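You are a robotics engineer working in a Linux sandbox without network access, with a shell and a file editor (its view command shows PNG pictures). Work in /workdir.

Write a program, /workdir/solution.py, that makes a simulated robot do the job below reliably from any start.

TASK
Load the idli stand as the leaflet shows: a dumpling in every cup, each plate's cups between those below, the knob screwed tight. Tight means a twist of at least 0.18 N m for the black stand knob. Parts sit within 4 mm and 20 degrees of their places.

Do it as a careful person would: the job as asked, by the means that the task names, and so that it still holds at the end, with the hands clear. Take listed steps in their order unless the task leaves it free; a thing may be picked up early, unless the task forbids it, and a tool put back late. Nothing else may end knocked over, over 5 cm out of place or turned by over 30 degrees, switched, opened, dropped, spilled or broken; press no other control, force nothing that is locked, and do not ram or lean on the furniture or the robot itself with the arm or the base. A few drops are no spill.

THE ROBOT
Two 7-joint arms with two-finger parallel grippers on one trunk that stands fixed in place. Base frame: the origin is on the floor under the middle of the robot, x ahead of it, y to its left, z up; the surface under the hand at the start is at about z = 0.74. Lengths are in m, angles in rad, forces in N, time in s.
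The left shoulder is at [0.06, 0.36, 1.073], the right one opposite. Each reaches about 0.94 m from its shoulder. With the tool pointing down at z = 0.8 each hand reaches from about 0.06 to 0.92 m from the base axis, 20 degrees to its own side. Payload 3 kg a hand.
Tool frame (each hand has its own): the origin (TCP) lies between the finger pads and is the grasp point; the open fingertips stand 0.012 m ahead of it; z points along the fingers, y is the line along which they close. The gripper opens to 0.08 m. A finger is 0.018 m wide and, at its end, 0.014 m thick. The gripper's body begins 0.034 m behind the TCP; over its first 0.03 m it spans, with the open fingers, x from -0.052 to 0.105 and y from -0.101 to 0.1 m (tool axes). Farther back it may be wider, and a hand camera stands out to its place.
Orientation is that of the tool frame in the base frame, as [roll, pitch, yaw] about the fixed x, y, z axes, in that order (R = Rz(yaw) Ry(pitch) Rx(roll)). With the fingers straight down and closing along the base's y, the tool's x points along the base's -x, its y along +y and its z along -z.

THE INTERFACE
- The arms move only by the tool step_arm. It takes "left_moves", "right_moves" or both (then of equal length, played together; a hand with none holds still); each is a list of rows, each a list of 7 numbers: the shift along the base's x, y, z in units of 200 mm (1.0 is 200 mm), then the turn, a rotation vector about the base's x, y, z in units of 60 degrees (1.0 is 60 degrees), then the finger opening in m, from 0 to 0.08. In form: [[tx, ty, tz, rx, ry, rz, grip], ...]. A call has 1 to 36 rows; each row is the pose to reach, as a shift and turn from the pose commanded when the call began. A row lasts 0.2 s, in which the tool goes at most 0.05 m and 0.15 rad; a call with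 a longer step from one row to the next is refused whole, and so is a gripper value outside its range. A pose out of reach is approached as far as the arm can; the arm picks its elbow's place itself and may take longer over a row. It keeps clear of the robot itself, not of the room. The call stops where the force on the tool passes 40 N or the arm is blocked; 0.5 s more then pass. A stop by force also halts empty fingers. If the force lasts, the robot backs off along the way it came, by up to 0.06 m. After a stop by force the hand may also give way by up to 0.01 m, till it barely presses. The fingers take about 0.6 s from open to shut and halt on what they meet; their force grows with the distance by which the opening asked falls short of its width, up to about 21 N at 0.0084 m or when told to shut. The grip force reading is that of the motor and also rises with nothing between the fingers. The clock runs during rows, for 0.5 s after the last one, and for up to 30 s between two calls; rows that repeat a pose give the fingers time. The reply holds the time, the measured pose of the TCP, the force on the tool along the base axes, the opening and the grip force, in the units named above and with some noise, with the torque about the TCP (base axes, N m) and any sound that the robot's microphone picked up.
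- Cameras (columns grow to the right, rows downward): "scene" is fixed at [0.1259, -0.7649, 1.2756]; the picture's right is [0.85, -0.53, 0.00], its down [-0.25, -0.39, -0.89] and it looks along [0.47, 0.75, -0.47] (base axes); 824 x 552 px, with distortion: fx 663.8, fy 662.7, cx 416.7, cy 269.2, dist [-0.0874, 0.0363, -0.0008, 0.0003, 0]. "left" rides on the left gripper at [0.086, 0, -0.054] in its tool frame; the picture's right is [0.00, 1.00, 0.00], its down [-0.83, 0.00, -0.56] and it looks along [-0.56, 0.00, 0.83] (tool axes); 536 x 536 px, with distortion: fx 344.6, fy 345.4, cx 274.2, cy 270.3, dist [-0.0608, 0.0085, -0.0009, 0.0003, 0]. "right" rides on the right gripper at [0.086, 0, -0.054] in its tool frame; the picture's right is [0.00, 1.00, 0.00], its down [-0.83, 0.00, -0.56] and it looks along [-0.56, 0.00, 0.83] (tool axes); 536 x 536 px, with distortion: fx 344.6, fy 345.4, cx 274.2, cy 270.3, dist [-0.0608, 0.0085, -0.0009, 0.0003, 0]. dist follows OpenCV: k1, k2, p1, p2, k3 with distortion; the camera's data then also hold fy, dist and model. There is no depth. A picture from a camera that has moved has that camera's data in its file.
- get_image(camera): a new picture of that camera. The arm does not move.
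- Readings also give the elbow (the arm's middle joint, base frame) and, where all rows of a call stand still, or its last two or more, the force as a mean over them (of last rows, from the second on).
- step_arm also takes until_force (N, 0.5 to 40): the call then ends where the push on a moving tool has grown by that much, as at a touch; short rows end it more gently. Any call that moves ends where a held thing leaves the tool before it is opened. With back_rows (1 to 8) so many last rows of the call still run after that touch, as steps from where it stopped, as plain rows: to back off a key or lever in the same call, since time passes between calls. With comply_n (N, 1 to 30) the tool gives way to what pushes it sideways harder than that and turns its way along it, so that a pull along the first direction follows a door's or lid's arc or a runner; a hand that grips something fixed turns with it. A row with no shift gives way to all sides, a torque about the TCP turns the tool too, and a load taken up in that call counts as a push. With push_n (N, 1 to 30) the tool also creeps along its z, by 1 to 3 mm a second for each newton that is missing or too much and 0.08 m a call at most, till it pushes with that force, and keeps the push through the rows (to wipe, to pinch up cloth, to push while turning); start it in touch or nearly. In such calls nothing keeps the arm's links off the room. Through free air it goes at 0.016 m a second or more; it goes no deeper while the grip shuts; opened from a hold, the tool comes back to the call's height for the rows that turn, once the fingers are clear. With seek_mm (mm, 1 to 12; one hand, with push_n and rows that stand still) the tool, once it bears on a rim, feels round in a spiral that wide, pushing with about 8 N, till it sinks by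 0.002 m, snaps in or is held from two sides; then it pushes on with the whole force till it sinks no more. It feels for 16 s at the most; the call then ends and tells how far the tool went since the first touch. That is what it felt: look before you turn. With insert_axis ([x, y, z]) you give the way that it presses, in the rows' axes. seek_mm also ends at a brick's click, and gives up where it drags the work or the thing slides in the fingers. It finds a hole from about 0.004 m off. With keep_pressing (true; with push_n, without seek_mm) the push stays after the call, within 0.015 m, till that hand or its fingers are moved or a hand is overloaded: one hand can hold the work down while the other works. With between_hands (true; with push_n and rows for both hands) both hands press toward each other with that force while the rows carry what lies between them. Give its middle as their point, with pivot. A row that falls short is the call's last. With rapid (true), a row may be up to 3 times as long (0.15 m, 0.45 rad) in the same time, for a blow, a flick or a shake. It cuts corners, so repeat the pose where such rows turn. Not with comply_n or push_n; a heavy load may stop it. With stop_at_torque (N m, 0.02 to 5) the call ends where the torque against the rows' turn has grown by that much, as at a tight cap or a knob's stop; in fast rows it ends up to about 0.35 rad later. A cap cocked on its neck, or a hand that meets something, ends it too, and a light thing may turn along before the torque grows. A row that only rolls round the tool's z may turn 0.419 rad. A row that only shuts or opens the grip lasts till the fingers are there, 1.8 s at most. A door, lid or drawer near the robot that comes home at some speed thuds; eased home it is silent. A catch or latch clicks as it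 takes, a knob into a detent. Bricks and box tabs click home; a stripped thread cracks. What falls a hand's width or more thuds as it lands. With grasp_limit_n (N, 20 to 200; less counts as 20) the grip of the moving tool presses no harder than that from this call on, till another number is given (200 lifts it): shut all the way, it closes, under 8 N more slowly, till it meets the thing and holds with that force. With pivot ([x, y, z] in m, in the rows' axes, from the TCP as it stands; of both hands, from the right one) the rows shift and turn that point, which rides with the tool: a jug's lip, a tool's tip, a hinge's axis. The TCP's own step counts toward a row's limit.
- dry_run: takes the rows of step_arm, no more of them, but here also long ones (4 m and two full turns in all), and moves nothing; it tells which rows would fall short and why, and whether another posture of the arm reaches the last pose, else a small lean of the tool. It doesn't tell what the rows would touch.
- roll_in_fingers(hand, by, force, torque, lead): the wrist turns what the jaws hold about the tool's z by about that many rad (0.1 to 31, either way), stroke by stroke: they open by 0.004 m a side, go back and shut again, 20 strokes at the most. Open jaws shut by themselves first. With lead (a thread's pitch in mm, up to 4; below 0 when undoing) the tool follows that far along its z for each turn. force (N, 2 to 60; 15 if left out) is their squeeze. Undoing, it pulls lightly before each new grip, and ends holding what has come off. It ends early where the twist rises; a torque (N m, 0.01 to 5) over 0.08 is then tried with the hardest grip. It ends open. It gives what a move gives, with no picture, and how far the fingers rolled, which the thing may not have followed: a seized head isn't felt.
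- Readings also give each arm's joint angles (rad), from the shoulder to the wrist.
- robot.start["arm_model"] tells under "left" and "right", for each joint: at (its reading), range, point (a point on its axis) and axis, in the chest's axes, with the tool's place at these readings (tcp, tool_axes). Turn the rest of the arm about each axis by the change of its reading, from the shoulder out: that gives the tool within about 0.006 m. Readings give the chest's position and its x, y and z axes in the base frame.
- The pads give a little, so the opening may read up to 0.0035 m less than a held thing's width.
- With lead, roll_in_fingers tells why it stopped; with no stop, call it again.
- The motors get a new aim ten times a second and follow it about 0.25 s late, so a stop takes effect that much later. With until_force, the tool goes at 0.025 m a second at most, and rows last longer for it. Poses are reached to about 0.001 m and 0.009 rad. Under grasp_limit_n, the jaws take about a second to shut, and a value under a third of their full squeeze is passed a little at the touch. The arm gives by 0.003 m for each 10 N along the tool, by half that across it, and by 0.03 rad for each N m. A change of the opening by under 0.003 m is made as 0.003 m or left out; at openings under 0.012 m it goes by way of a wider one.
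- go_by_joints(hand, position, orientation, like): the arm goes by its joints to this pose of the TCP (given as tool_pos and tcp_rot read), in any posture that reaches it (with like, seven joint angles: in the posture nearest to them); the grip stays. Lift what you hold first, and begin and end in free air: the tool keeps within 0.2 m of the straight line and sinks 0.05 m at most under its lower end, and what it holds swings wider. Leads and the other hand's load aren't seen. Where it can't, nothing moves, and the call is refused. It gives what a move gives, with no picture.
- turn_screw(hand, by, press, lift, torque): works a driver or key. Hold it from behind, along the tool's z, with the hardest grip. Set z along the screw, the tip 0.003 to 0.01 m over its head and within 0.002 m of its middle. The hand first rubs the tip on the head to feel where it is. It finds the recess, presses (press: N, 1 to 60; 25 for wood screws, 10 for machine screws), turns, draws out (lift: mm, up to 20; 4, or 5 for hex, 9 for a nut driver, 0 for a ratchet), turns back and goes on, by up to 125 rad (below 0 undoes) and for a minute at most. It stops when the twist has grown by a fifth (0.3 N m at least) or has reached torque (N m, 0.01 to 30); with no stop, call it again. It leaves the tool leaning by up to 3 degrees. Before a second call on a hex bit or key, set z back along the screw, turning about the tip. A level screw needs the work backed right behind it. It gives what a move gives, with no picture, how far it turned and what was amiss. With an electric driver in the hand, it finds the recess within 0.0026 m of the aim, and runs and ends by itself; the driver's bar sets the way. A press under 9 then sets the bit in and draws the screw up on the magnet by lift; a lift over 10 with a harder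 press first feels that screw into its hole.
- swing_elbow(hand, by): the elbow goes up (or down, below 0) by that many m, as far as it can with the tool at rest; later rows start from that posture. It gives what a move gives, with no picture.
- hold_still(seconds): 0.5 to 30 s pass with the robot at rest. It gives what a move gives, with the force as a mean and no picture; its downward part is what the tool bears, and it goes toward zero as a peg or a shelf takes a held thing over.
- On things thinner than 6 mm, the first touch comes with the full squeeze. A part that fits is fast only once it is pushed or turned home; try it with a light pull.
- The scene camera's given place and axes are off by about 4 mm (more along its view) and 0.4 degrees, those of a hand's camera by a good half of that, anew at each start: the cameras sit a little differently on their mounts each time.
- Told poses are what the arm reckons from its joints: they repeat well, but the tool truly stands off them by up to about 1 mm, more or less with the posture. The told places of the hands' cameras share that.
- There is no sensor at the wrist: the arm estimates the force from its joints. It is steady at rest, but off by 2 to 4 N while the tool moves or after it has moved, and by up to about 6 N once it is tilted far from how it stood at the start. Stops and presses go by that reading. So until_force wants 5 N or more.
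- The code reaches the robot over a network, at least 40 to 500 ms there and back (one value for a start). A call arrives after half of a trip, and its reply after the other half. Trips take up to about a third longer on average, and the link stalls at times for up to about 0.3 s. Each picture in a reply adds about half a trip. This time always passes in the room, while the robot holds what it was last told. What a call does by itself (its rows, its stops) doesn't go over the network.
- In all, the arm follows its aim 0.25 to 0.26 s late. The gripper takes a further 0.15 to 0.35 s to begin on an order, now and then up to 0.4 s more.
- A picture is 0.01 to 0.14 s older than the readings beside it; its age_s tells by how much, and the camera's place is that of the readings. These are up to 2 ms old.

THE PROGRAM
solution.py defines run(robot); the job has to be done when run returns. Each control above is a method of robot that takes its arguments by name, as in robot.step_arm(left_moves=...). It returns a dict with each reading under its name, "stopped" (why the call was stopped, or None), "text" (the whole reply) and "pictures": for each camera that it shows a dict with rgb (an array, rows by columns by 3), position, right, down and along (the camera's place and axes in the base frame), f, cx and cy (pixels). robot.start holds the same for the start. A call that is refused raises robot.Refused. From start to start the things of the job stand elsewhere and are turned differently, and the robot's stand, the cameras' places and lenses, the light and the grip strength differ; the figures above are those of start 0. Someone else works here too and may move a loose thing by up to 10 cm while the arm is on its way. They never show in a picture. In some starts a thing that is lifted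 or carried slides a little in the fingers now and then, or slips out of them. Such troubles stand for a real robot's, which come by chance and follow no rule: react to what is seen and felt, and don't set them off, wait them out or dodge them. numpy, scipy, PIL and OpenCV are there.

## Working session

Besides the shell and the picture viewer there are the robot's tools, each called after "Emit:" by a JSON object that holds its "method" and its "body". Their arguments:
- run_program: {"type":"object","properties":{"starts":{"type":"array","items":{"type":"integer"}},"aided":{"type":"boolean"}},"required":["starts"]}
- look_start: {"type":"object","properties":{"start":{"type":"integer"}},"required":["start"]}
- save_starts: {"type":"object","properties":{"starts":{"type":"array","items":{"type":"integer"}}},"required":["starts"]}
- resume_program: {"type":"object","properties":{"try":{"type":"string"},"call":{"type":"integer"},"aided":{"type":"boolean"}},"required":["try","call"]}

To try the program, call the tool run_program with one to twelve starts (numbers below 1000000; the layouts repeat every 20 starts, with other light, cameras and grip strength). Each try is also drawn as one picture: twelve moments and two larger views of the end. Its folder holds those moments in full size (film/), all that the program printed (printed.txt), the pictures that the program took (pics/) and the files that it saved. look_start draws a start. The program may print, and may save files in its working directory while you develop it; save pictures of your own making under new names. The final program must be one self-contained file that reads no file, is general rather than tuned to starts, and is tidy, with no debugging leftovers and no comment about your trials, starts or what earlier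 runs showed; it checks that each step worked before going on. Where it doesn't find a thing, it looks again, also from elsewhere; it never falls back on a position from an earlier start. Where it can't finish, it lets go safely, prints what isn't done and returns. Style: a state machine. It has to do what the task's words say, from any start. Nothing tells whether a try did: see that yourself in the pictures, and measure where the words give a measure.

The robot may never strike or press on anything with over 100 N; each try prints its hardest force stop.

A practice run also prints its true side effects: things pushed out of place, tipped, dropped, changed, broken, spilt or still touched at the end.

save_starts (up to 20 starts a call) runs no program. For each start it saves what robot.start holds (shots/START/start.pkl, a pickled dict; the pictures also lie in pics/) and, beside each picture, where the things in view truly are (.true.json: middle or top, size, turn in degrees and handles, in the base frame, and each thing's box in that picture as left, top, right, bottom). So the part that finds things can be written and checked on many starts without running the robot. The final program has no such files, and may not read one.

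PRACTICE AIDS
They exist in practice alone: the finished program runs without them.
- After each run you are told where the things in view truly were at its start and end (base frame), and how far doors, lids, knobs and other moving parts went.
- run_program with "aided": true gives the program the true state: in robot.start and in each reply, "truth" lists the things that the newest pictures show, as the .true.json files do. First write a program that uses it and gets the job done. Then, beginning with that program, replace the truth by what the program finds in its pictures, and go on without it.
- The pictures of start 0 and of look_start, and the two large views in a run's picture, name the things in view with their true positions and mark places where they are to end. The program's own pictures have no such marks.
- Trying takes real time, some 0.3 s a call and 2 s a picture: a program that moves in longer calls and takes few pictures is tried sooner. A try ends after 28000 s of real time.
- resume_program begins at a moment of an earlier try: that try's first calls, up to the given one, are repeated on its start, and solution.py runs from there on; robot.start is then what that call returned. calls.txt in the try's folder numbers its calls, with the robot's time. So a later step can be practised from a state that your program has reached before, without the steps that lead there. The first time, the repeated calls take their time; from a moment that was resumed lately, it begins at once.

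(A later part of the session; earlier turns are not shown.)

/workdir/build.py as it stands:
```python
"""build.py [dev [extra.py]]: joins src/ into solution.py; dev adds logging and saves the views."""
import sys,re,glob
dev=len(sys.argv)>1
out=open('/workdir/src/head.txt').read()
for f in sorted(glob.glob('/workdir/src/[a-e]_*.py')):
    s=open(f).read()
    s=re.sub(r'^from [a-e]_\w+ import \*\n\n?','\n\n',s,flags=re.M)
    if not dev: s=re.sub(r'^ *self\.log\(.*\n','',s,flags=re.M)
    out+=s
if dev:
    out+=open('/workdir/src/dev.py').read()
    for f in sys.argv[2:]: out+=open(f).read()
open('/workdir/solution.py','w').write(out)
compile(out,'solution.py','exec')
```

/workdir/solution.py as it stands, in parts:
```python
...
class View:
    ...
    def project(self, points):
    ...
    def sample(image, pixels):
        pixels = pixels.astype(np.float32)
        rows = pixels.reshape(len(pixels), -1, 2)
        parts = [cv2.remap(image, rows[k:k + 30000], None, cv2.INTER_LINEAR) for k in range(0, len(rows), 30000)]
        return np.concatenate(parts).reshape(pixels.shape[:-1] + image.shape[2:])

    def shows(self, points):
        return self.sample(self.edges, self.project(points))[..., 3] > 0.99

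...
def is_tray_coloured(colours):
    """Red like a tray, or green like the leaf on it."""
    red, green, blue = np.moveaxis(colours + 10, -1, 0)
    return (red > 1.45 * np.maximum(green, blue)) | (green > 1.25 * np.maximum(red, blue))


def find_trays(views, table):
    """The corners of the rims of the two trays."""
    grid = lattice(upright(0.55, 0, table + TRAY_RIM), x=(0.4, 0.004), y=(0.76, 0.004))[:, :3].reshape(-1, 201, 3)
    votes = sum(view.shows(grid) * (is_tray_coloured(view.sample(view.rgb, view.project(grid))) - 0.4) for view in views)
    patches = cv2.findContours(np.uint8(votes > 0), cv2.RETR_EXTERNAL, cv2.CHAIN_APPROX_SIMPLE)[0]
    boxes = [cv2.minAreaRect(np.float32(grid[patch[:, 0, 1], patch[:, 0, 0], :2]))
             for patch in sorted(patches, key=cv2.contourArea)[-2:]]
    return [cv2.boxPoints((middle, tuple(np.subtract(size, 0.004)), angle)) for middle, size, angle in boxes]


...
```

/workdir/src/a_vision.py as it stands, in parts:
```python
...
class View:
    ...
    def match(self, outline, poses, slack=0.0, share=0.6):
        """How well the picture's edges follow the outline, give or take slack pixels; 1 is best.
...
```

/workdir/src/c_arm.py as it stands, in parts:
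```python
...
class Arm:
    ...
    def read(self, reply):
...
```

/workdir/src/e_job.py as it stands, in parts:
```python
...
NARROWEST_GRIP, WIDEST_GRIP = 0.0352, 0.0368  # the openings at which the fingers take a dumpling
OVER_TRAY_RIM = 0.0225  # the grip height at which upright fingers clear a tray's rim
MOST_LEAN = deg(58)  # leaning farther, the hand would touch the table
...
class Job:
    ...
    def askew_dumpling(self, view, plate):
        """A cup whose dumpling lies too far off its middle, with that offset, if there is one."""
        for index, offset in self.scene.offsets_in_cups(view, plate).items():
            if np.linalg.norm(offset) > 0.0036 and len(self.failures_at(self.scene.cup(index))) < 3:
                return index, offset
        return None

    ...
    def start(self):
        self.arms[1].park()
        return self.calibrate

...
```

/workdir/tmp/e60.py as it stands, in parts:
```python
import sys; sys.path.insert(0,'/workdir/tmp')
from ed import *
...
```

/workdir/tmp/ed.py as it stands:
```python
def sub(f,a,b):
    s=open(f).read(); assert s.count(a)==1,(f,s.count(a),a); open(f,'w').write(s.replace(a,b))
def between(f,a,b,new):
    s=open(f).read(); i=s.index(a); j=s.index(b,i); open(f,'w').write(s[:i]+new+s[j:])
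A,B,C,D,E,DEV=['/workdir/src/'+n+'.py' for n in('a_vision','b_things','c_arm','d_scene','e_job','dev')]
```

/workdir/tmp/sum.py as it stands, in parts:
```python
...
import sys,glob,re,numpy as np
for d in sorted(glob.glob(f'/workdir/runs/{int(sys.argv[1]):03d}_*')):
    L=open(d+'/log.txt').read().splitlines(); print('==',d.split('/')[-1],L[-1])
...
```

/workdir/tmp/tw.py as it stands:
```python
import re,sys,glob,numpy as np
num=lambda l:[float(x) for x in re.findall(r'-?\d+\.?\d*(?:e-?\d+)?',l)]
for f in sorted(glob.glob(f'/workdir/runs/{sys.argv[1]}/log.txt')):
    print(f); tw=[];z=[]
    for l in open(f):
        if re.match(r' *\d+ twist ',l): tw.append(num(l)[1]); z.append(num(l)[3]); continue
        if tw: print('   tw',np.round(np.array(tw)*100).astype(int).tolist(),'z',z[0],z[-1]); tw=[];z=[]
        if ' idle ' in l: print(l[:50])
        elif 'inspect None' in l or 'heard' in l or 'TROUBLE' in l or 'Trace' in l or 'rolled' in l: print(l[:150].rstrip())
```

```bash
cd /workdir; python tmp/sum.py 61 | grep -v -E "dumpling gaps|held " | cut -c1-220
```

```text
== 061_start60 cpu 226
 plate yaws [-0.1, -0.3, -0.6, -0.6]
 pokes 8
 wedge refusals 0 ['  13 calib left [0.902 2.47 -5.34 -1.32 -4 -1.57] 0.7439 True', '  27 calib right [-0.761 -0.337 -4.21 -0.13 1.81 -1.02] 0.7436 True', ' 528 reach True [0.202 -0.823]']
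 twist n 20 mean8 [0.02, 0.05, 0.15, 0.25] 0.2537 z 931.0 930.7
== 061_start61 cpu 236
 plate yaws [-0.3, -0.2, 0.1, 0.4]
 pokes 9
 wedge refusals 0 ['  13 calib left [0.711 0.469 -0.823 -1.67 1.44 0.24] 0.744 True', '  27 calib right [-1.01 1.57 -0.394 -2.04 2.74 0.524] 0.7437 True', ' 195 reach True [-0.406 0.0895]', ' 451 reach True [-0.129 -0.29
 twist n 20 mean8 [0.04, 0.03, 0.17, 0.26] 0.2553 z 930.2 928.0
== 061_start62 cpu 219
 plate yaws [0.0, 0.0, -0.1, -0.9]
 pokes 9
 wedge refusals 0 ['  13 calib left [0.126 0.918 -4.38 1.56 0.554 -1.1] 0.744 True', '  27 calib right [-0.44 -0.0627 4.26 2.19 2.95 0.595] 0.7437 True', ' 539 reach True [-0.366 -0.0988]']
 twist n 22 mean8 [0.03, 0.06, 0.13, 0.2] 0.2533 z 930.6 929.7
== 061_start63 cpu 262
 plate yaws [0.2, -1.7, -3.4, -3.1]
 pokes 8
 wedge refusals 1 ['  13 calib left [-0.42 0.217 -4.28 2.94 0.645 -1.44] 0.7441 True', '  27 calib right [-1.56 -0.348 -1.47 -0.0286 -4.33 -1.65] 0.7444 True', ' 564 reach True [0 -0.695]']
 twist n 25 mean8 [0.0, 0.04, 0.1, 0.15, 0.24] 0.2744 z 931.9 929.1
    211 TROUBLE approach: the dumpling is not where it was
== 061_start65 cpu 224
 plate yaws [0.0, -1.1, -1.5, -1.1]
 pokes 8
 wedge refusals 1 ['  13 calib left [0.53 -1.2 3.09 -5.59 1.91 -1.35] 0.743 True', '  27 calib right [0.321 2.06 -5.6 3.26 -3.67 -1.02] 0.7441 True', ' 544 reach True [0.407 -0.922]']
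 twist n 19 mean8 [0.1, 0.15, 0.23] 0.2613 z 931.3 930.9
== 061_start66 cpu 237
 plate yaws [0.1, 0.2, 0.2, 0.8]
 pokes 8
 wedge refusals 1 ['  13 calib left [-0.847 -0.552 -2.87 0.764 3.44 0.973] 0.7443 True', '  27 calib right [-0.376 -10.7 -14.7 19.6 -32.1 45.3] 0.7496 False', '  40 calib right [0.587 1.43 -9.34 0.779 0.748 -0.0798] 0.74
 twist n 23 mean8 [0.1, 0.09, 0.14, 0.21] 0.2588 z 930.9 930.2
     27 TROUBLE calibrate: the views of the plate disagree
== 061_start68 cpu 223
 plate yaws [-0.1, 0.2, -0.4, 0.1]
 pokes 8
 wedge refusals 0 ['  13 calib left [1.34 -0.162 1.46 1.17 -1.46 -0.841] 0.7436 True', '  27 calib right [-0.318 -0.205 -2.71 -2.45 -0.107 -0.946] 0.7439 True', ' 529 reach True [-0.0288 0.373]']
 twist n 24 mean8 [0.04, 0.05, 0.05, 0.08, 0.22] 0.2191 z 930.9 929.1
== 061_start69 cpu 313
 plate yaws [-0.0, -0.3, 0.1, 0.4]
 pokes 8
 wedge refusals 0 ['  13 calib left [0.479 -3.41 -6.77 1.36 1.86 -0.799] 0.7437 True', '  27 calib right [-0.612 -2.3 -0.449 -1.01 0.151 -0.899] 0.7436 True', ' 312 reach True [0.387 -0.475]', ' 606 reach True [0.216 -0.
 twist n 20 mean8 [0.08, 0.13, 0.18, 0.25] 0.2523 z 930.4 928.6
== 061_start70 cpu 227
 plate yaws [-0.1, -0.3, -0.4, -0.5]
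 pokes 8
 wedge refusals 0 ['  13 calib left [1.05 -2.01 -1.14 1.47 0.786 0.9] 0.7442 True', '  27 calib right [-0.785 -1.43 -3.21 -0.815 1.88 0.914] 0.7438 True', ' 534 reach True [-0.298 -0.51]']
 twist n 27 mean8 [-0.1, -0.02, 0.11, 0.19, 0.24] 0.2682 z 930.4 928.4
== 061_start71 cpu 321
 plate yaws [-9.5, -9.5, -9.3, -8.8]
 pokes 8
 wedge refusals 0 ['  13 calib left [-1.14 1.29 -4.58 0.0736 -0.694 -0.853] 0.7442 True', '  27 calib right [-0.954 -0.0223 -6.99 -0.367 -0.373 -3.05] 0.7435 True', ' 488 reach True [-0.427 0.552]', ' 601 reach True [-0.
 twist n 17 mean8 [0.05, 0.16, 0.24] 0.2534 z 930.4 929.5
     57 TROUBLE sight: the rod is not seen
     60 TROUBLE sight: the rod is not seen
     63 TROUBLE sight: the rod is not seen
    348 TROUBLE approach: the dumpling is not where it was
== 061_start72 cpu 225
 plate yaws [-0.1, -0.0, -0.1, -1.1]
 pokes 8
 wedge refusals 1 ['  13 calib left [1.6 -1.74 -6.79 2.29 -0.632 -0.56] 0.7444 True', '  27 calib right [-0.465 2.89 -0.398 3.06 -0.109 -0.321] 0.7438 True', ' 551 reach True [0.268 -0.7]']
 twist n 22 mean8 [0.05, 0.04, 0.11, 0.21] 0.2698 z 930.6 930.0
== 061_start73 cpu 228
 plate yaws [-0.2, -0.6, -0.6, -1.3]
 pokes 8
 wedge refusals 1 ['  13 calib left [-0.956 -0.33 -5.3 1.4 0.15 -0.0996] 0.7434 True', '  27 calib right [-0.128 1.94 -2.89 1.11 -2.34 0.14] 0.744 True', ' 542 reach True [-0.239 -0.893]']
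 twist n 25 mean8 [-0.02, 0.07, 0.14, 0.16, 0.23] 0.2579 z 931.6 928.4
```

```bash
cd /workdir; ls runs/061_start71 runs/061_start71/film; grep -n -B3 -A6 "rod is not seen" runs/061_start71/log.txt | cut -c1-200 | head -50; python -c "
from PIL import Image; print(Image.open('/workdir/runs/061_start71/film.png').size)"
```

```text
runs/061_start71:
calls.txt
dev.pkl
film
film.png
log.txt
pics
printed.txt
solution.py

runs/061_start71/film:
00_0s.png
01_36s.png
02_100s.png
03_126s.png
04_214s.png
05_296s.png
06_411s.png
07_574s.png
08_797s.png
09_934s.png
10_1135s.png
11_1268s.png
7-  54 down plate 0.0173 0 25 0.5 [-0.337 -0.18 -0.138]
8-  57 load plate [-0.355 0.237 -0.757] [3.63 -0.0791 0.26] [0.789]
9-  57 rod False [0 0] [0.0203 0] [0] [0]
10:  57 TROUBLE sight: the rod is not seen
11-  60 load plate [0.322 -0.0161 0.19] [0.0646 -0.079 0.26] [0.768]
12-  60 rod False [0 0] [0.088 0.632] [0.0125] [0.0222]
13:  60 TROUBLE sight: the rod is not seen
14-  63 load plate [0 0 0.0131] [0.0159 -0.108 0.244] [0.774]
15-  63 rod False [0 0] [0.359 -0.678] [0.011] [0]
16:  63 TROUBLE sight: the rod is not seen
17-  86 survey {'plate': 4, 'spacer': 3, 'dumpling': 12, 'knob': 1, 'toppled spacer': 0} [0.55 0.101 0.739] 0.6963
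18-  88 q right [0.644 0.41 0.119 1.77 -0.066 1.11 -0.082]
19-  92 approach plate left [0.597 0.431 0.744 0.566] [0 0] [90 38] 57.58 [-0.772 -1.62 0.628 0.327 0 0]
20-  96 grip plate 0.018 0 25 [596 430 774]
21-  96 down plate 0.018 0 25 0 [-0.133 0.178 0.064]
22-  99 load plate [0.367 0.444 -1.22] [-0.193 -0.167 -0.35] [0.859]
(1280, 1000)
```

```bash
cd /workdir; python tmp/tw.py '061_*' | cut -c1-220; cat > tmp/ends.py <<'E'
"""ends.py RUN: the last picture the program took of the stand, for each start."""
import sys,glob,pickle,cv2,numpy as np
sys.path.insert(0,'/workdir/tmp')
from PIL import Image
ims=[]
for d in sorted(glob.glob(f'/workdir/runs/{int(sys.argv[1]):03d}_*')):
    f=sorted(glob.glob(d+'/pics/*.png')+glob.glob(d+'/pics/*.jpg'),key=lambda p:int(p.split('/')[-1].split('_')[0]))[-1]
    im=np.array(Image.open(f).convert('RGB'))[110:430,110:430].copy()
    cv2.putText(im,d.split('start')[1],(4,22),0,0.8,(255,255,0),2); ims.append(im)
ims+=[ims[0]*0]*(-len(ims)%4)
Image.fromarray(np.vstack([np.hstack(ims[k:k+4]) for k in range(0,len(ims),4)])).save('/workdir/tmp/o.png')
E
python tmp/ends.py 61
```

```text
/workdir/runs/061_start60/log.txt
 523 rolled [539 59.8 933] the twist at the wrist rose to the torque asked for
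 526 inspect None dz -0.8969 yaw 59.04 at [539 60.1] [0.781] [0.822 0.746 0.893] off [0.833 0.645 1.42] collar -0.09152 knob 0.8364 1111
 559 idle right 95 0.1163 0.07319 [0.05 0.25 0.06 
   tw [6, -4, -9, 14, 6, 9, -1, -6, 0, 9, 4, 15, 9, 20, 18, 43, 24, 23, 33, 30] z 931.0 930.7
 590 inspect None dz -0.9592 yaw 55.91 at [540 61.4] [0.768] [0.656 0.877 0.783] off [1.02 0.479 1.26] collar 0.01371 knob 0.8025 1111
/workdir/runs/061_start61/log.txt
 557 rolled [595 133 932] the twist at the wrist rose to the torque asked for
 560 inspect None dz -0.6352 yaw 59.51 at [595 134] [0.8] [0.677 0.87 0.799] off [0.832 0.507 0.852] collar 0.1685 knob 0.8116 1111
 593 idle right 95 0.1097 0.05879 [0.09 0.04 0.04 
   tw [17, 13, 5, -1, 7, -5, -7, 4, 0, 11, 7, 6, 13, 26, 36, 35, 19, 22, 30, 23] z 930.2 928.0
 624 inspect None dz -0.6806 yaw 57.18 at [596 135] [0.803] [0.65 0.878 0.816] off [0.904 0.371 0.565] collar 0.1447 knob 0.7805 1111
/workdir/runs/061_start62/log.txt
 534 rolled [516 46 932] the twist at the wrist rose to the torque asked for
 537 inspect None dz -1.101 yaw 57.12 at [516 47.2] [0.854] [0.857 0.57 0.641] off [1.46 1.97 0.584] collar 0.002757 knob 0.8447 1111
 570 idle left 15 -0.01833 0.04547 [0.07 0.04 -0.0
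   tw [0, 2, 3, 2, 5, 8, 4, 2, 7, 5, 8, 13, 10, 18, 20, 22, 19, 21, 21, 31, 33, 37] z 930.6 929.7
 603 inspect None dz -1.059 yaw 54.27 at [516 47.4] [0.825] [0.809 0.901 0.629] off [1.44 1.35 0.778] collar 0.08332 knob 0.8243 1111
/workdir/runs/061_start63/log.txt
 211 TROUBLE approach: the dumpling is not where it was
 231 inspect None dz -0.5375 yaw 58.39 at [538 18] [0.69] [0.182 0.234 0.342] off [0 0 0] collar 0.1065 knob 0.136 0000
 559 rolled [537 19.5 933] the twist at the wrist rose to the torque asked for
 562 inspect None dz -0.7135 yaw 54.53 at [536 19.1] [0.823] [0.727 0.857 0.719] off [1.21 0.327 1.53] collar 0.01908 knob 0.841 1111
 595 idle right 90 0.09933 0.0955 [0.02 0.18 0.01 
   tw [2, -1, 10, -3, -1, 4, -5, -5, -6, 1, 16, 30, 6, 1, 12, 22, 13, 16, 23, 30, 30, 30, 18, 34, 38] z 931.9 929.1
 631 inspect None dz -1.071 yaw 51.29 at [537 20.6] [0.806] [0.634 0.857 0.745] off [1.7 0.615 1.59] collar -0.02436 knob 0.8249 1111
/workdir/runs/061_start65/log.txt
 539 rolled [486 57.8 933] the twist at the wrist rose to the torque asked for
 542 inspect None dz -0.6302 yaw -65.02 at [486 57.8] [0.821] [0.896 0.828 0.74] off [2.07 1.03 0.359] collar -0.07412 knob 0.8289 1111
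 575 idle right 95 -0.1 0.05099 [-0.06 -0.03 -0.04
   tw [11, 14, 9, 11, 11, 12, 6, 4, 18, 23, 21, 27, 28, 22, 20, 28, 29, 24, 31] z 931.3 930.9
 605 inspect None dz -0.3617 yaw -67.32 at [487 59] [0.817] [0.756 0.671 0.879] off [2.77 0.238 0.615] collar 0.02979 knob 0.8366 1111
/workdir/runs/061_start66/log.txt
  27 TROUBLE calibrate: the views of the plate disagree
 552 rolled [552 -52 933] the twist at the wrist rose to the torque asked for
 555 inspect None dz -0.864 yaw 59.55 at [552 -51.2] [0.828] [0.861 0.513 0.646] off [1.09 2.33 0.553] collar 0.003337 knob 0.7854 1111
 557 inspect None dz 0.1939 yaw 59.52 at [552 -52.7] [0.802] [0.818 0.889 0.652] off [1.81 0.736 1.95] collar 0.1747 knob 0.8378 1111
 590 idle left 10 -0.09 0.08575 [-0.07 -0.11 0.08 
   tw [26, 10, 15, 9, 3, 6, 7, 2, -2, 2, 28, 22, 34, 5, 15, 11, 18, 34, 17, 32, 23, 35, 37] z 930.9 930.2
 624 inspect None dz 0.2541 yaw 54.65 at [553 -54.8] [0.808] [0.82 0.888 0.701] off [1.74 0.742 1.19] collar -0.03763 knob 0.8318 1111
/workdir/runs/061_start68/log.txt
 524 rolled [546 -3.3 932] the twist at the wrist rose to the torque asked for
 527 inspect None dz -0.3745 yaw 56.69 at [546 -4.23] [0.839] [0.849 0.557 0.583] off [0.537 1.44 0.247] collar -0.0003702 knob 0.7285 1111
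 560 idle left 15 -0.01033 0.08224 [-0.01 -0.02 0.
   tw [5, 4, 10, 4, 8, -1, -2, 7, 5, 9, 5, 8, 10, 4, 2, -2, 3, 9, 14, 21, 25, 30, 30, 43] z 930.9 929.1
 595 inspect None dz -0.3285 yaw 52.87 at [548 -6.21] [0.776] [0.848 0.863 0.736] off [0.752 0.987 2.09] collar 0.04488 knob 0.8275 1111
/workdir/runs/061_start69/log.txt
 428   ! grip step_arm stopped in row 8 (left hand): the held thing left the tool; the commanded pose is now the measured one ['heard: thud'] [([1.8,
 428 TROUBLE grip: the left arm stopped: stopped in row 8 (left hand): the held thing left the tool; the commanded pose is now the measured one
 451 inspect None dz -0.6027 yaw 0.3811 at [592 64.3] [0.733] [0.766 0.757 0.878] off [0.558 1.42 1.15] collar 0.4915 knob 0.2177 1111
 459 TROUBLE grip: the left arm stopped: stopped in row 6 (left hand): the held thing left the tool; the commanded pose is now the measured one
 482 inspect None dz -0.6447 yaw 0.4014 at [592 64.4] [0.732] [0.757 0.749 0.889] off [0.592 1.5 1.17] collar 0.5175 knob 0.2378 1111
 601 rolled [594 64.9 932] the twist at the wrist rose to the torque asked for
 604 inspect None dz -0.5374 yaw -181.1 at [593 64.9] [0.751] [0.754 0.882 0.786] off [1.71 1.48 1.26] collar 0.03972 knob 0.784 1111
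 637 idle right 90 -0.061 0.06833 [-0.09 -0.04 -0.
   tw [-3, 1, 5, 12, 18, 10, 11, 8, 14, 11, 6, 26, 30, 21, 26, 10, 17, 33, 31, 33] z 930.4 928.6
 668 inspect None dz -0.8402 yaw -183.5 at [594 66] [0.785] [0.871 0.762 0.722] off [0.957 1.89 2.24] collar 0.01815 knob 0.7691 1111
/workdir/runs/061_start70/log.txt
 529 rolled [588 25.8 932] the twist at the wrist rose to the torque asked for
 532 inspect None dz -0.9647 yaw 58.27 at [589 25.5] [0.784] [0.65 0.89 0.755] off [1.55 1.58 2.16] collar 0.1058 knob 0.8093 1111
 565 idle right 90 0.073 0.05923 [0.1 0.07 -0.06 0
   tw [7, -14, -14, -29, -24, -5, -4, 4, 5, 8, 1, 0, 4, 17, 25, 29, 20, 17, 13, 27, 25, 29, 32, 28, 18, 29, 29] z 930.4 928.4
 603 inspect None dz -1.387 yaw 46.22 at [591 27] [0.814] [0.668 0.873 0.757] off [1.56 2.33 2.41] collar -0.04847 knob 0.7909 1111
/workdir/runs/061_start71/log.txt
  57 TROUBLE sight: the rod is not seen
  60 TROUBLE sight: the rod is not seen
  63 TROUBLE sight: the rod is not seen
 348 TROUBLE approach: the dumpling is not where it was
 368 inspect None dz -0.318 yaw 110.6 at [550 104] [0.806] [0.117 -0.0597 0.159] off [0 0 0] collar -0.09248 knob 0.3012 0000
 596 rolled [550 104 932] the twist at the wrist rose to the torque asked for
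 599 inspect None dz -0.4039 yaw -68.68 at [549 104] [0.79] [0.89 0.824 0.664] off [1.52 0.42 3.1] collar 0.01446 knob 0.8259 1111
 632 idle right 95 -0.03967 0.06545 [-0.04 -0.02 0
   tw [0, -5, -3, 2, 6, 8, 11, 18, 24, 16, 21, 26, 23, 19, 23, 39, 36] z 930.4 929.5
 660 inspect None dz -0.727 yaw -70.41 at [549 105] [0.826] [0.783 0.738 0.909] off [1.6 1.17 1.3] collar 0.07537 knob 0.7945 1111
/workdir/runs/061_start72/log.txt
 546 rolled [471 21.4 932] the twist at the wrist rose to the torque asked for
 549 inspect None dz -0.1986 yaw 57.85 at [471 22.6] [0.785] [0.762 0.635 0.878] off [1.35 2.58 0.382] collar -0.02751 knob 0.7815 1111
 582 idle right 95 0.07267 0.07215 [0 0.09 0.02 0.
   tw [6, 13, 8, 8, 2, 9, -8, 6, 16, -1, 8, 5, 6, 13, 22, 25, 15, 26, 28, 34, 33, 35] z 930.6 930.0
 615 inspect None dz -0.4495 yaw 54.31 at [471 23.4] [0.784] [0.696 0.858 0.771] off [1.23 3.71 0.472] collar 0.007194 knob 0.7754 1111
/workdir/runs/061_start73/log.txt
 537 rolled [508 72.2 933] the twist at the wrist rose to the torque asked for
 540 inspect None dz -0.8283 yaw 58.24 at [508 72.9] [0.827] [0.791 0.693 0.889] off [0.969 0.696 0.455] collar -0.1049 knob 0.8277 1111
 573 idle right 95 -0.07667 0.05746 [-0.05 -0.03 0
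   tw [-1, -12, -6, -5, -2, 8, -5, 10, 6, 14, 25, 4, 12, 12, 19, 22, 15, 18, 22, 12, 21, 36, 27, 39, 34] z 931.6 928.4
 609 inspect None dz -0.921 yaw 54.76 at [508 74.2] [0.83] [0.617 0.895 0.79] off [1.24 1.1 0.792] collar 0.1831 knob 0.8502 1111
```

View /workdir/tmp/o.png

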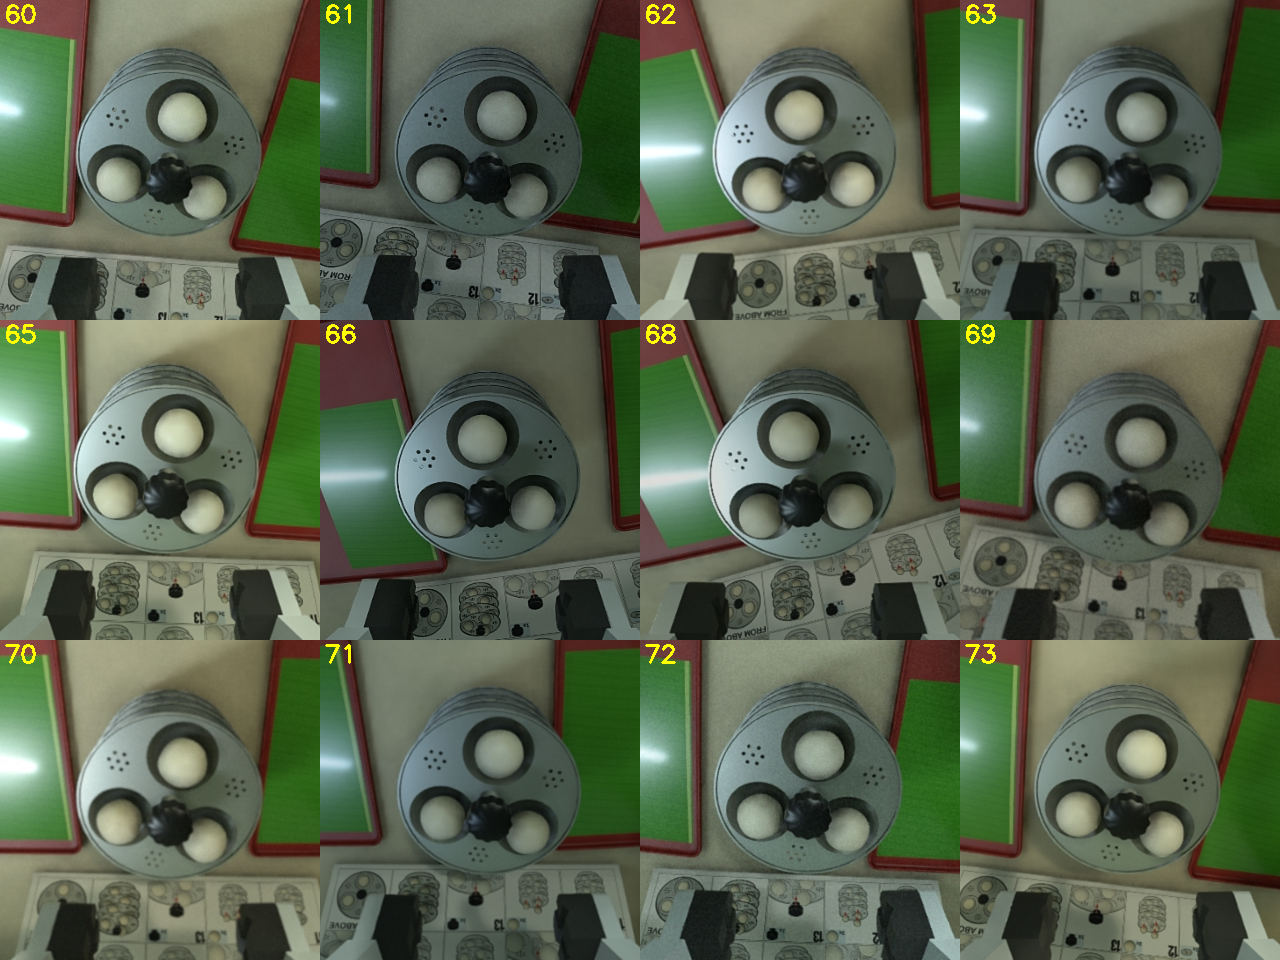

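```bash
cd /workdir; awk '$1>=445' runs/061_start72/log.txt | grep -v -E " q | twist |idle" | cut -c1-210; echo; grep -h "inspect dumpling" runs/061_*/log.txt | sed 's/.*off \[\([^]]*\)\].*/\1/' | tr ' ' '\n' | awk '$1>0' | sort -n | awk '{a[NR]=$1} END{print NR, a[int(NR*0.5)], a[int(NR*0.9)], a[int(NR*0.97)], a[NR]}'; grep -c straighten runs/061_*/log.txt | tr '\n' ' '
```

```text
 449 inspect plate dz -0.4153 yaw 58.92 at [471 22] [0.731] [0.132 0.223 0.1] off [0 0 0] collar 0.1102 knob 0.2156 0000
 451 approach dumpling right [0.424 -0.218 0.744 0] [0 0] [20 12] 20 [0.547 0.711 0 0 0 0]
 463 grip dumpling 0.0363 0.0373 1.3 1.1 [0.674 -0.227 0.83]
 464 plan 0.001351
 466 held 0.6256 0.0361 0.5 [0.294 1.4]
 466 cup 0 0 [45 12] [-0.72 -0.467 0]
 469 centre [-0.978 0 -0.205] [-1.09 -0.838]
 475 inspect dumpling dz -1.038 yaw 59.42 at [471 22.6] [0.684] [0.828 0 0.273] off [1.62 0 0] collar 0.1017 knob 0.2875 1000
 477 approach dumpling right [0.499 -0.222 0.744 0] [0 0] [20 12] 20 [1.46 0.62 0 0 0 0]
 489 grip dumpling 0.0363 0.0373 1.2 0.9 [0.575 0.163 0.53]
 490 plan 0.008891
 492 held 0.5532 0.0363 1.2 [-0.868 0.239]
 492 cup 1 0 [40 12] [0.244 0.0753 0]
 495 centre [0.665 0 0.142] [2.83 -0.342]
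 501 inspect dumpling dz -0.2931 yaw 59.18 at [470 22.3] [0.743] [0.818 0.889 0.187] off [1.46 3.25 0] collar 0.009124 knob 0.2589 1100
 503 approach dumpling right [0.574 -0.225 0.744 0] [0 0] [15 12] 15 [0.18 1.18 0 0 0 0]
 515 grip dumpling 0.0363 0.0373 1 1 [0.806 0.379 -0.47]
 516 plan 0.07462
 518 held 0.4546 0.0361 0.9 [-0.212 3.22]
 518 cup 2 0 [90 12] [-0.0925 0.136 0]
 521 centre [-0.573 0 -0.122] [-0.996 0.286]
 527 inspect dumpling dz -0.351 yaw 58.85 at [471 22.4] [0.891] [0.773 0.782 0.882] off [1.2 3.17 0.438] collar 0.1662 knob 0.1414 1110
 529 approach knob right [0.338 -0.149 0.744 0] [0 0] [40 0] 40 [1.47 0.761 0 0 0 0]
 533 grip knob 0.033 0 26.2 [340 -148 771]
 533 down knob 0.033 0 26.2 -0.2 [0.434 0.247 0.0304]
 536 load knob [0 0 -2.3] [0 0 0] [0.568]
 536 rod True [-0.489 -1.15] [1.2 0.698] [0.453] [0.18]
 540   ! screw_on step_arm stopped in row 3 (right hand): changed by as much as was asked;  [] [([-1.3, -0.6, 0.1], 0.033, 25.3, 0.934)]
 541   ! screw_on step_arm stopped in row 1 (right hand): changed by as much as was asked;  [] [([-0.8, -0.1, -0.2], 0.033, 25.4, 0.934)]
 541 poke [0.442 0 -4.8] [-0.8, -0.1, -0.2]
 549 inspect None dz -0.1986 yaw 57.85 at [471 22.6] [0.785] [0.762 0.635 0.878] off [1.35 2.58 0.382] collar -0.02751 knob 0.7815 1111
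 551 reach True [0.268 -0.7]
 585 grip knob 0.0325 0 25.6 [471 22.7 931]
 611 eased 930 0.9
 615 inspect None dz -0.4495 yaw 54.31 at [471 23.4] [0.784] [0.696 0.858 0.771] off [1.23 3.71 0.472] collar 0.007194 knob 0.7754 1111
cpu 225

291 1.1 1.9 2.43 3.25
runs/061_start60/log.txt:0 runs/061_start61/log.txt:0 runs/061_start62/log.txt:0 runs/061_start63/log.txt:0 runs/061_start65/log.txt:0 runs/061_start66/log.txt:0 runs/061_start68/log.txt:0 runs/061_start69/log.txt:0 runs/061_start70/log.txt:0 runs/061_start71/log.txt:0 runs/061_start72/log.txt:0 runs/061_start73/log.txt:0 
```

```bash
cd /workdir/tmp; grep -A3 straighten ../runs/*/log.txt | grep -E "straighten |inspect" | cut -c1-190 | tail -20; cat > t81.py <<'E'
import glob,re,numpy as np
R=[]
for f in sorted(glob.glob('/workdir/runs/0[56]*/log.txt')):
    L=open(f).read().splitlines(); c=None
    for l in L:
        m=re.match(r' *(\d+) cup (\d)',l)
        if m: i=int(m.group(2)); c=(0,0,0)
        m=re.match(r' *(\d+) centre \[(.*?)\] \[(.*?)\]',l)
        if m: c=(float(m.group(2).split()[0]),*map(float,m.group(3).split())); call=m.group(1)
        m=re.match(r' *(\d+) inspect dumpling.*off \[(.*?)\]',l)
        if m and c is not None: R.append((f.split('/')[-2],call,c[0],np.hypot(*c[1:]),float(m.group(2).split()[i]))); c=None
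A=np.array([r[2:] for r in R]); print(len(A))
for lo,hi in ((0,0.001),(0.001,.7),(.7,1.2),(1.2,1.8),(1.8,2.5),(2.5,9)):
    k=(A[:,1]>=lo)&(A[:,1]<hi)
    if k.any(): print(lo,hi,k.sum(),np.percentile(A[k,2],[50,90,100]).round(2))
print([ (r[0],r[1],round(r[2],1),round(r[3],1),r[4]) for r in R if r[4]>2.6 or r[3]>2.7])
E
python t81.py
```

```text
../runs/047_start24/log.txt: 190   true straighten rice dumpling [1.32 0.314 7] 1.353 0 plate [485 162 770] -92
../runs/047_start24/log.txt: 203 straighten 1 [-5.39 -0.408 0] [85 12] [0.1 0.8 -0.1 1 0.8 1 1.3 2.1]
../runs/047_start24/log.txt- 209 inspect dumpling dz -0.3921 yaw -1.823 at [486 161] [0.808] [0.752 0.83 0.906] off [1.49 1.26 1.02] collar 0.08904 knob 0.246 1110
../runs/047_start24/log.txt: 292 straighten 1 [5.68 1.17 0] [-30 12] [0.3 0.5 0.4 0.5 1.2 2.5 3.4 5]
../runs/047_start24/log.txt- 298 inspect dumpling dz -1.234 yaw 176.8 at [488 161] [0.652] [0.238 0.691 0.223] off [0 1.37 0] collar 0.03573 knob 0.1607 0100
../runs/047_start24/log.txt: 326   true straighten rice dumpling [-3 -5.11 7] 5.921 0 plate [486 162 810] 90
../runs/047_start24/log.txt: 338 straighten 2 [-3.81 -5.16 0] [30 12] [1.2 1.1 1.1 0.6 1.3 2.5 2.8 3.3]
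../runs/047_start24/log.txt- 344 inspect dumpling dz -0.9051 yaw 181.2 at [487 160] [0.813] [0.146 0.751 0.793] off [0 1.77 0.798] collar 0.1969 knob 0.1995 0110
../runs/047_start24/log.txt: 372   true straighten rice dumpling [0.668 0.517 7] 0.8448 0 plate [486 161 810] 91
../runs/047_start24/log.txt: 372   true straighten rice dumpling [-4.01 2.77 7] 4.87 0 plate [486 161 810] 91
../runs/047_start24/log.txt: 384 straighten 0 [-4.62 2.77 0] [-145 12] [0.1 1.2 0.8 1.7 2.3 2.2 1.9 3.8]
../runs/047_start24/log.txt- 390 inspect dumpling dz -0.8685 yaw 181.4 at [487 161] [0.859] [0.706 0.737 0.837] off [0.3 0.507 1.68] collar 0.1559 knob 0.2043 1110
../runs/048_start101/log.txt: 282 straighten 0 [-1.49 4.11 0] [80 0] [-0.7 -2.3 -0.4 -0.7 -1.5 0.6 1.6 2.1]
../runs/048_start101/log.txt- 288 inspect dumpling dz 0.1786 yaw 59.29 at [594 128] [0.865] [0.799 0.894 0.815] off [1.75 0.917 1.89] collar -0.02907 knob 0.2678 1110
../runs/053_start27/log.txt: 537 straighten 1 [3.88 1.67 0] [40 12] [0.9 0.5 0.8 0.7 0.7 1.2 2.2 2.5]
../runs/053_start27/log.txt- 543 inspect dumpling dz -0.9138 yaw 57.74 at [488 70.2] [0.775] [0.818 0.896 0.115] off [1.02 1 0] collar 0.1221 knob 0.2819 1100
../runs/053_start44/log.txt: 593 straighten 2 [1.38 -3.56 0] [-30 12] [-0.2 0.7 1.8 -0.3 -0.1 1.6 0.9 3.8]
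../runs/053_start44/log.txt- 599 inspect dumpling dz -1.074 yaw -56.97 at [479 164] [0.84] [0.765 0.134 0.87] off [1.08 0 0.297] collar 0.08824 knob 0.2791 1010
../runs/056_start50/log.txt: 524 straighten 1 [-5.76 -0.0744 0] [-35 12]
../runs/056_start50/log.txt- 532 inspect dumpling dz -2.68 yaw 59.5 at [588 20.2] [0.541] [0.29 0.645 0.184] off [0 1.57 0] collar 0.1188 knob 0.2507 0100
585
0 0.001 3 [1.6  3.38 3.82]
0.001 0.7 210 [1.14 2.   2.99]
0.7 1.2 212 [1.12 1.96 5.76]
1.2 1.8 120 [1.02 1.95 3.01]
1.8 2.5 33 [1.23 2.27 3.15]
2.5 9 7 [1.63 3.64 4.23]
[('050_start27', '173', -2.3, np.float64(2.8), 2.96), ('050_start28', '295', -0.2, np.float64(0.8), 2.99), ('050_start32', '242', -0.3, np.float64(0.8), 2.81), ('050_start32', '400', -0.6, np.float64(0.4), 2.89), ('053_start27', '519', 0.4, np.float64(2.5), 4.23), ('053_start41', '398', -0.3, np.float64(0.9), 3.23), ('053_start44', '280', 0.1, np.float64(2.9), 0.456), ('053_start44', '483', -0.5, np.float64(0.8), 3.1), ('053_start44', '550', 0, np.float64(0.0), 3.82), ('053_start48', '89', 0.3, np.float64(1.0), 3.31), ('055_start52', '480', -0.2, np.float64(1.7), 3.01), ('055_start56', '406', 1.1, np.float64(1.3), 2.98), ('055_start57', '493', 0.3, np.float64(2.7), 1.63), ('056_start50', '505', -0.8, np.float64(0.8), 5.76), ('061_start62', '212', 2.8, np.float64(2.8), 1.5), ('061_start62', '482', 0.1, np.float64(0.6), 2.99), ('061_start63', '278', 0.6, np.float64(1.2), 2.72), ('061_start65', '248', 1.6, np.float64(2.1), 3.15), ('061_start72', '495', 0.7, np.float64(2.9), 3.25)]
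```

```bash
cd /workdir; python - <<'E'
import sys; sys.path.insert(0,'/workdir/tmp')
from ed import *
sub(E,"np.linalg.norm(offset) > 0.0036 and","np.linalg.norm(offset) > MOST_ASKEW and")
sub(E,"OVER_TRAY_RIM = 0.0225","MOST_ASKEW = 0.0028  # a dumpling seen farther than this from the middle of its cup is set right\nOVER_TRAY_RIM = 0.0225")
E
python - <<'E'
import glob,re,collections
tot=collections.Counter(); ev=[]
for f in sorted(glob.glob('/workdir/runs/0[3-6]*/log.txt')):
    kind=None
    for l in open(f):
        m=re.match(r' *\d+ (?:down|grip) (plate|spacer|knob|dumpling|toppled)',l)
        if m and (m.group(1)=='dumpling' or ' down ' in l): kind=m.group(1); tot[kind]+=1
        if '!' in l and 'left the tool' in l: ev.append((f.split('/')[-2].replace('_start','s'),l.split()[0],kind,l.split()[2],'thud' in l))
        if 'not in the fingers' in l: ev.append((f.split('/')[-2].replace('_start','s'),l.split()[0],kind,'seen',0))
print(tot); print(collections.Counter(e[2] for e in ev)); print(' '.join('%s:%s:%s:%s:%d'%e for e in ev))
E
```

```text
Counter({'dumpling': 947, 'plate': 309, 'spacer': 270, 'knob': 73, 'toppled': 32})
Counter({None: 14, 'plate': 13, 'spacer': 8, 'dumpling': 6, 'toppled': 1})
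031s4:137:None:exp:0 031s4:154:None:exp:0 031s4:171:None:exp:0 031s4:188:None:exp:0 032s4:123:None:exp:0 032s4:130:None:exp:0 032s4:138:None:exp:0 032s4:151:None:exp:0 032s4:158:None:exp:0 032s4:165:None:exp:0 032s4:173:None:exp:0 032s4:262:None:exp:0 033s4:80:None:exp:0 033s4:104:None:exp:0 036s11:366:dumpling:seen:0 036s11:437:dumpling:seen:0 036s11:473:dumpling:seen:0 036s11:509:dumpling:seen:0 036s4:437:dumpling:grip:0 036s6:339:dumpling:grip:0 041s15:56:plate:grip:0 042s26:218:spacer:grip:0 048s119:182:plate:grip:0 048s119:451:plate:sight:0 050s32:176:plate:grip:0 050s32:461:plate:grip:0 050s34:407:spacer:grip:0 052s34:407:spacer:grip:0 053s103:194:plate:grip:0 053s44:57:plate:grip:1 053s44:347:spacer:grip:0 053s48:293:plate:grip:0 055s50:178:plate:sight:0 055s55:82:plate:grip:0 055s55:322:spacer:grip:0 055s67:452:plate:grip:0 057s55:587:spacer:grip:0 058s1:148:toppled:grip:1 058s4:56:spacer:grip:0 059s55:629:spacer:grip:0 061s69:428:plate:grip:1 061s69:459:plate:grip:0
```

```bash
cd /workdir; python build.py; cp -r src /tmp/src_final_062; wc -l solution.py; awk 'length>120{print FILENAME": "FNR": "length}' solution.py; grep -n -E "self\.log|dev_|pickle|open\(|truth|LOG|TODO|XXX" solution.py; python -m pyflakes solution.py 2>&1 | head; python - <<'E'
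import ast,re,collections
src=open('/workdir/solution.py').read(); t=ast.parse(src)
words=collections.Counter(re.findall(r'[A-Za-z_]\w*',re.sub(r'""".*?"""','',re.sub(r'#.*','',src),flags=re.S)))
names=set()
for n in ast.walk(t):
    if isinstance(n,(ast.FunctionDef,ast.ClassDef)): names.add(n.name)
    if isinstance(n,ast.Name) and isinstance(n.ctx,ast.Store): names.add(n.id)
    if isinstance(n,ast.Attribute) and isinstance(n.ctx,ast.Store): names.add(n.attr)
print('once:',[n for n in names if words[n]<2])
for f in ast.walk(t):
    if isinstance(f,ast.FunctionDef):
        st={n.id for n in ast.walk(f) if isinstance(n,ast.Name) and isinstance(n.ctx,ast.Store)}|{a.arg for a in f.args.args}
        ld={n.id for n in ast.walk(f) if isinstance(n,ast.Name) and isinstance(n.ctx,ast.Load)}
        if st-ld-{'_','self'}: print('unused in',f.name,st-ld-{'_','self'})
print('blank runs',[m.start() for m in re.finditer(r'\n\n\n\n',src)]); print(src[-200:])
print([l.strip() for l in src.splitlines() if '#' in l])
E
```

```text
1557 solution.py
solution.py: 320: 121
python3.13: No module named pyflakes
once: []
blank runs []
"the knob is {'tight' if self.knob_tight else 'not tight'}.")
        if self.holds():
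            self.put_back()
        self.let_go()
        self.arm.park()


def run(robot):
    Job(robot).run()

['# ---------------------------------------------------------------- Geometry and pictures', '# ---------------------------------------------------------------- The things and how they look', "# Sizes of the things; heights count from a thing's foot.", '# ---------------------------------------------------------------- The arms', '# A hand pose is (x, y, z, yaw, lean): the fingers point down, lean raises the', "# camera's side, and the wrist then stands off toward yaw.", 'TRAVEL = ROD_TOP + 0.055  # the height over the table at which a hand and its load clear the rod', 'GIVE = 0.0003  # how far the arm gives for each newton along the tool', '# ---------------------------------------------------------------- The map of the table', 'HEMMED_IN = 0.14  # nearer to the rod than this, a tall stack leaves the hand no room', '# ---------------------------------------------------------------- The job', 'HOVER = 0.045  # how far above a grasp the hand takes its close look', 'ROD_VIEW = 0.115  # how far from the rod a leaning hand sees it past its load', 'NARROWEST_GRIP, WIDEST_GRIP = 0.0352, 0.0368  # the openings at which the fingers take a dumpling', 'MOST_ASKEW = 0.0028  # a dumpling seen farther than this from the middle of its cup is set right', "OVER_TRAY_RIM = 0.0225  # the grip height at which upright fingers clear a tray's rim", 'MOST_LEAN = deg(58)  # leaning farther, the hand would touch the table', "TWIST_PUSH = 0.66  # the push on the knob, as a share of the fingers' squeeze", '# Looking', '# Planning', '# States']
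```

```bash
cd /workdir; python - <<'E'
import sys; sys.path.insert(0,'/workdir/tmp')
from ed import *
sub(B,'''    votes = sum(view.shows(grid) * (is_tray_coloured(view.sample(view.rgb, view.project(grid))) - 0.4) for view in views)
''','''    votes = sum(view.shows(grid) * (is_tray_coloured(view.sample(view.rgb, view.project(grid))) - 0.4)
                for view in views)
''')
E
python build.py; awk 'length>120' solution.py | wc -l; python -c "import solution; print(solution.run)"; cp solution.py /tmp/final_062.py; cp src/* /tmp/src_final_062/ 2>/dev/null; md5sum solution.py
```

```text
0
<function run at 0x7f6447d34360>
3d141739b12f7bc188790e80d9cb2661  solution.py
```

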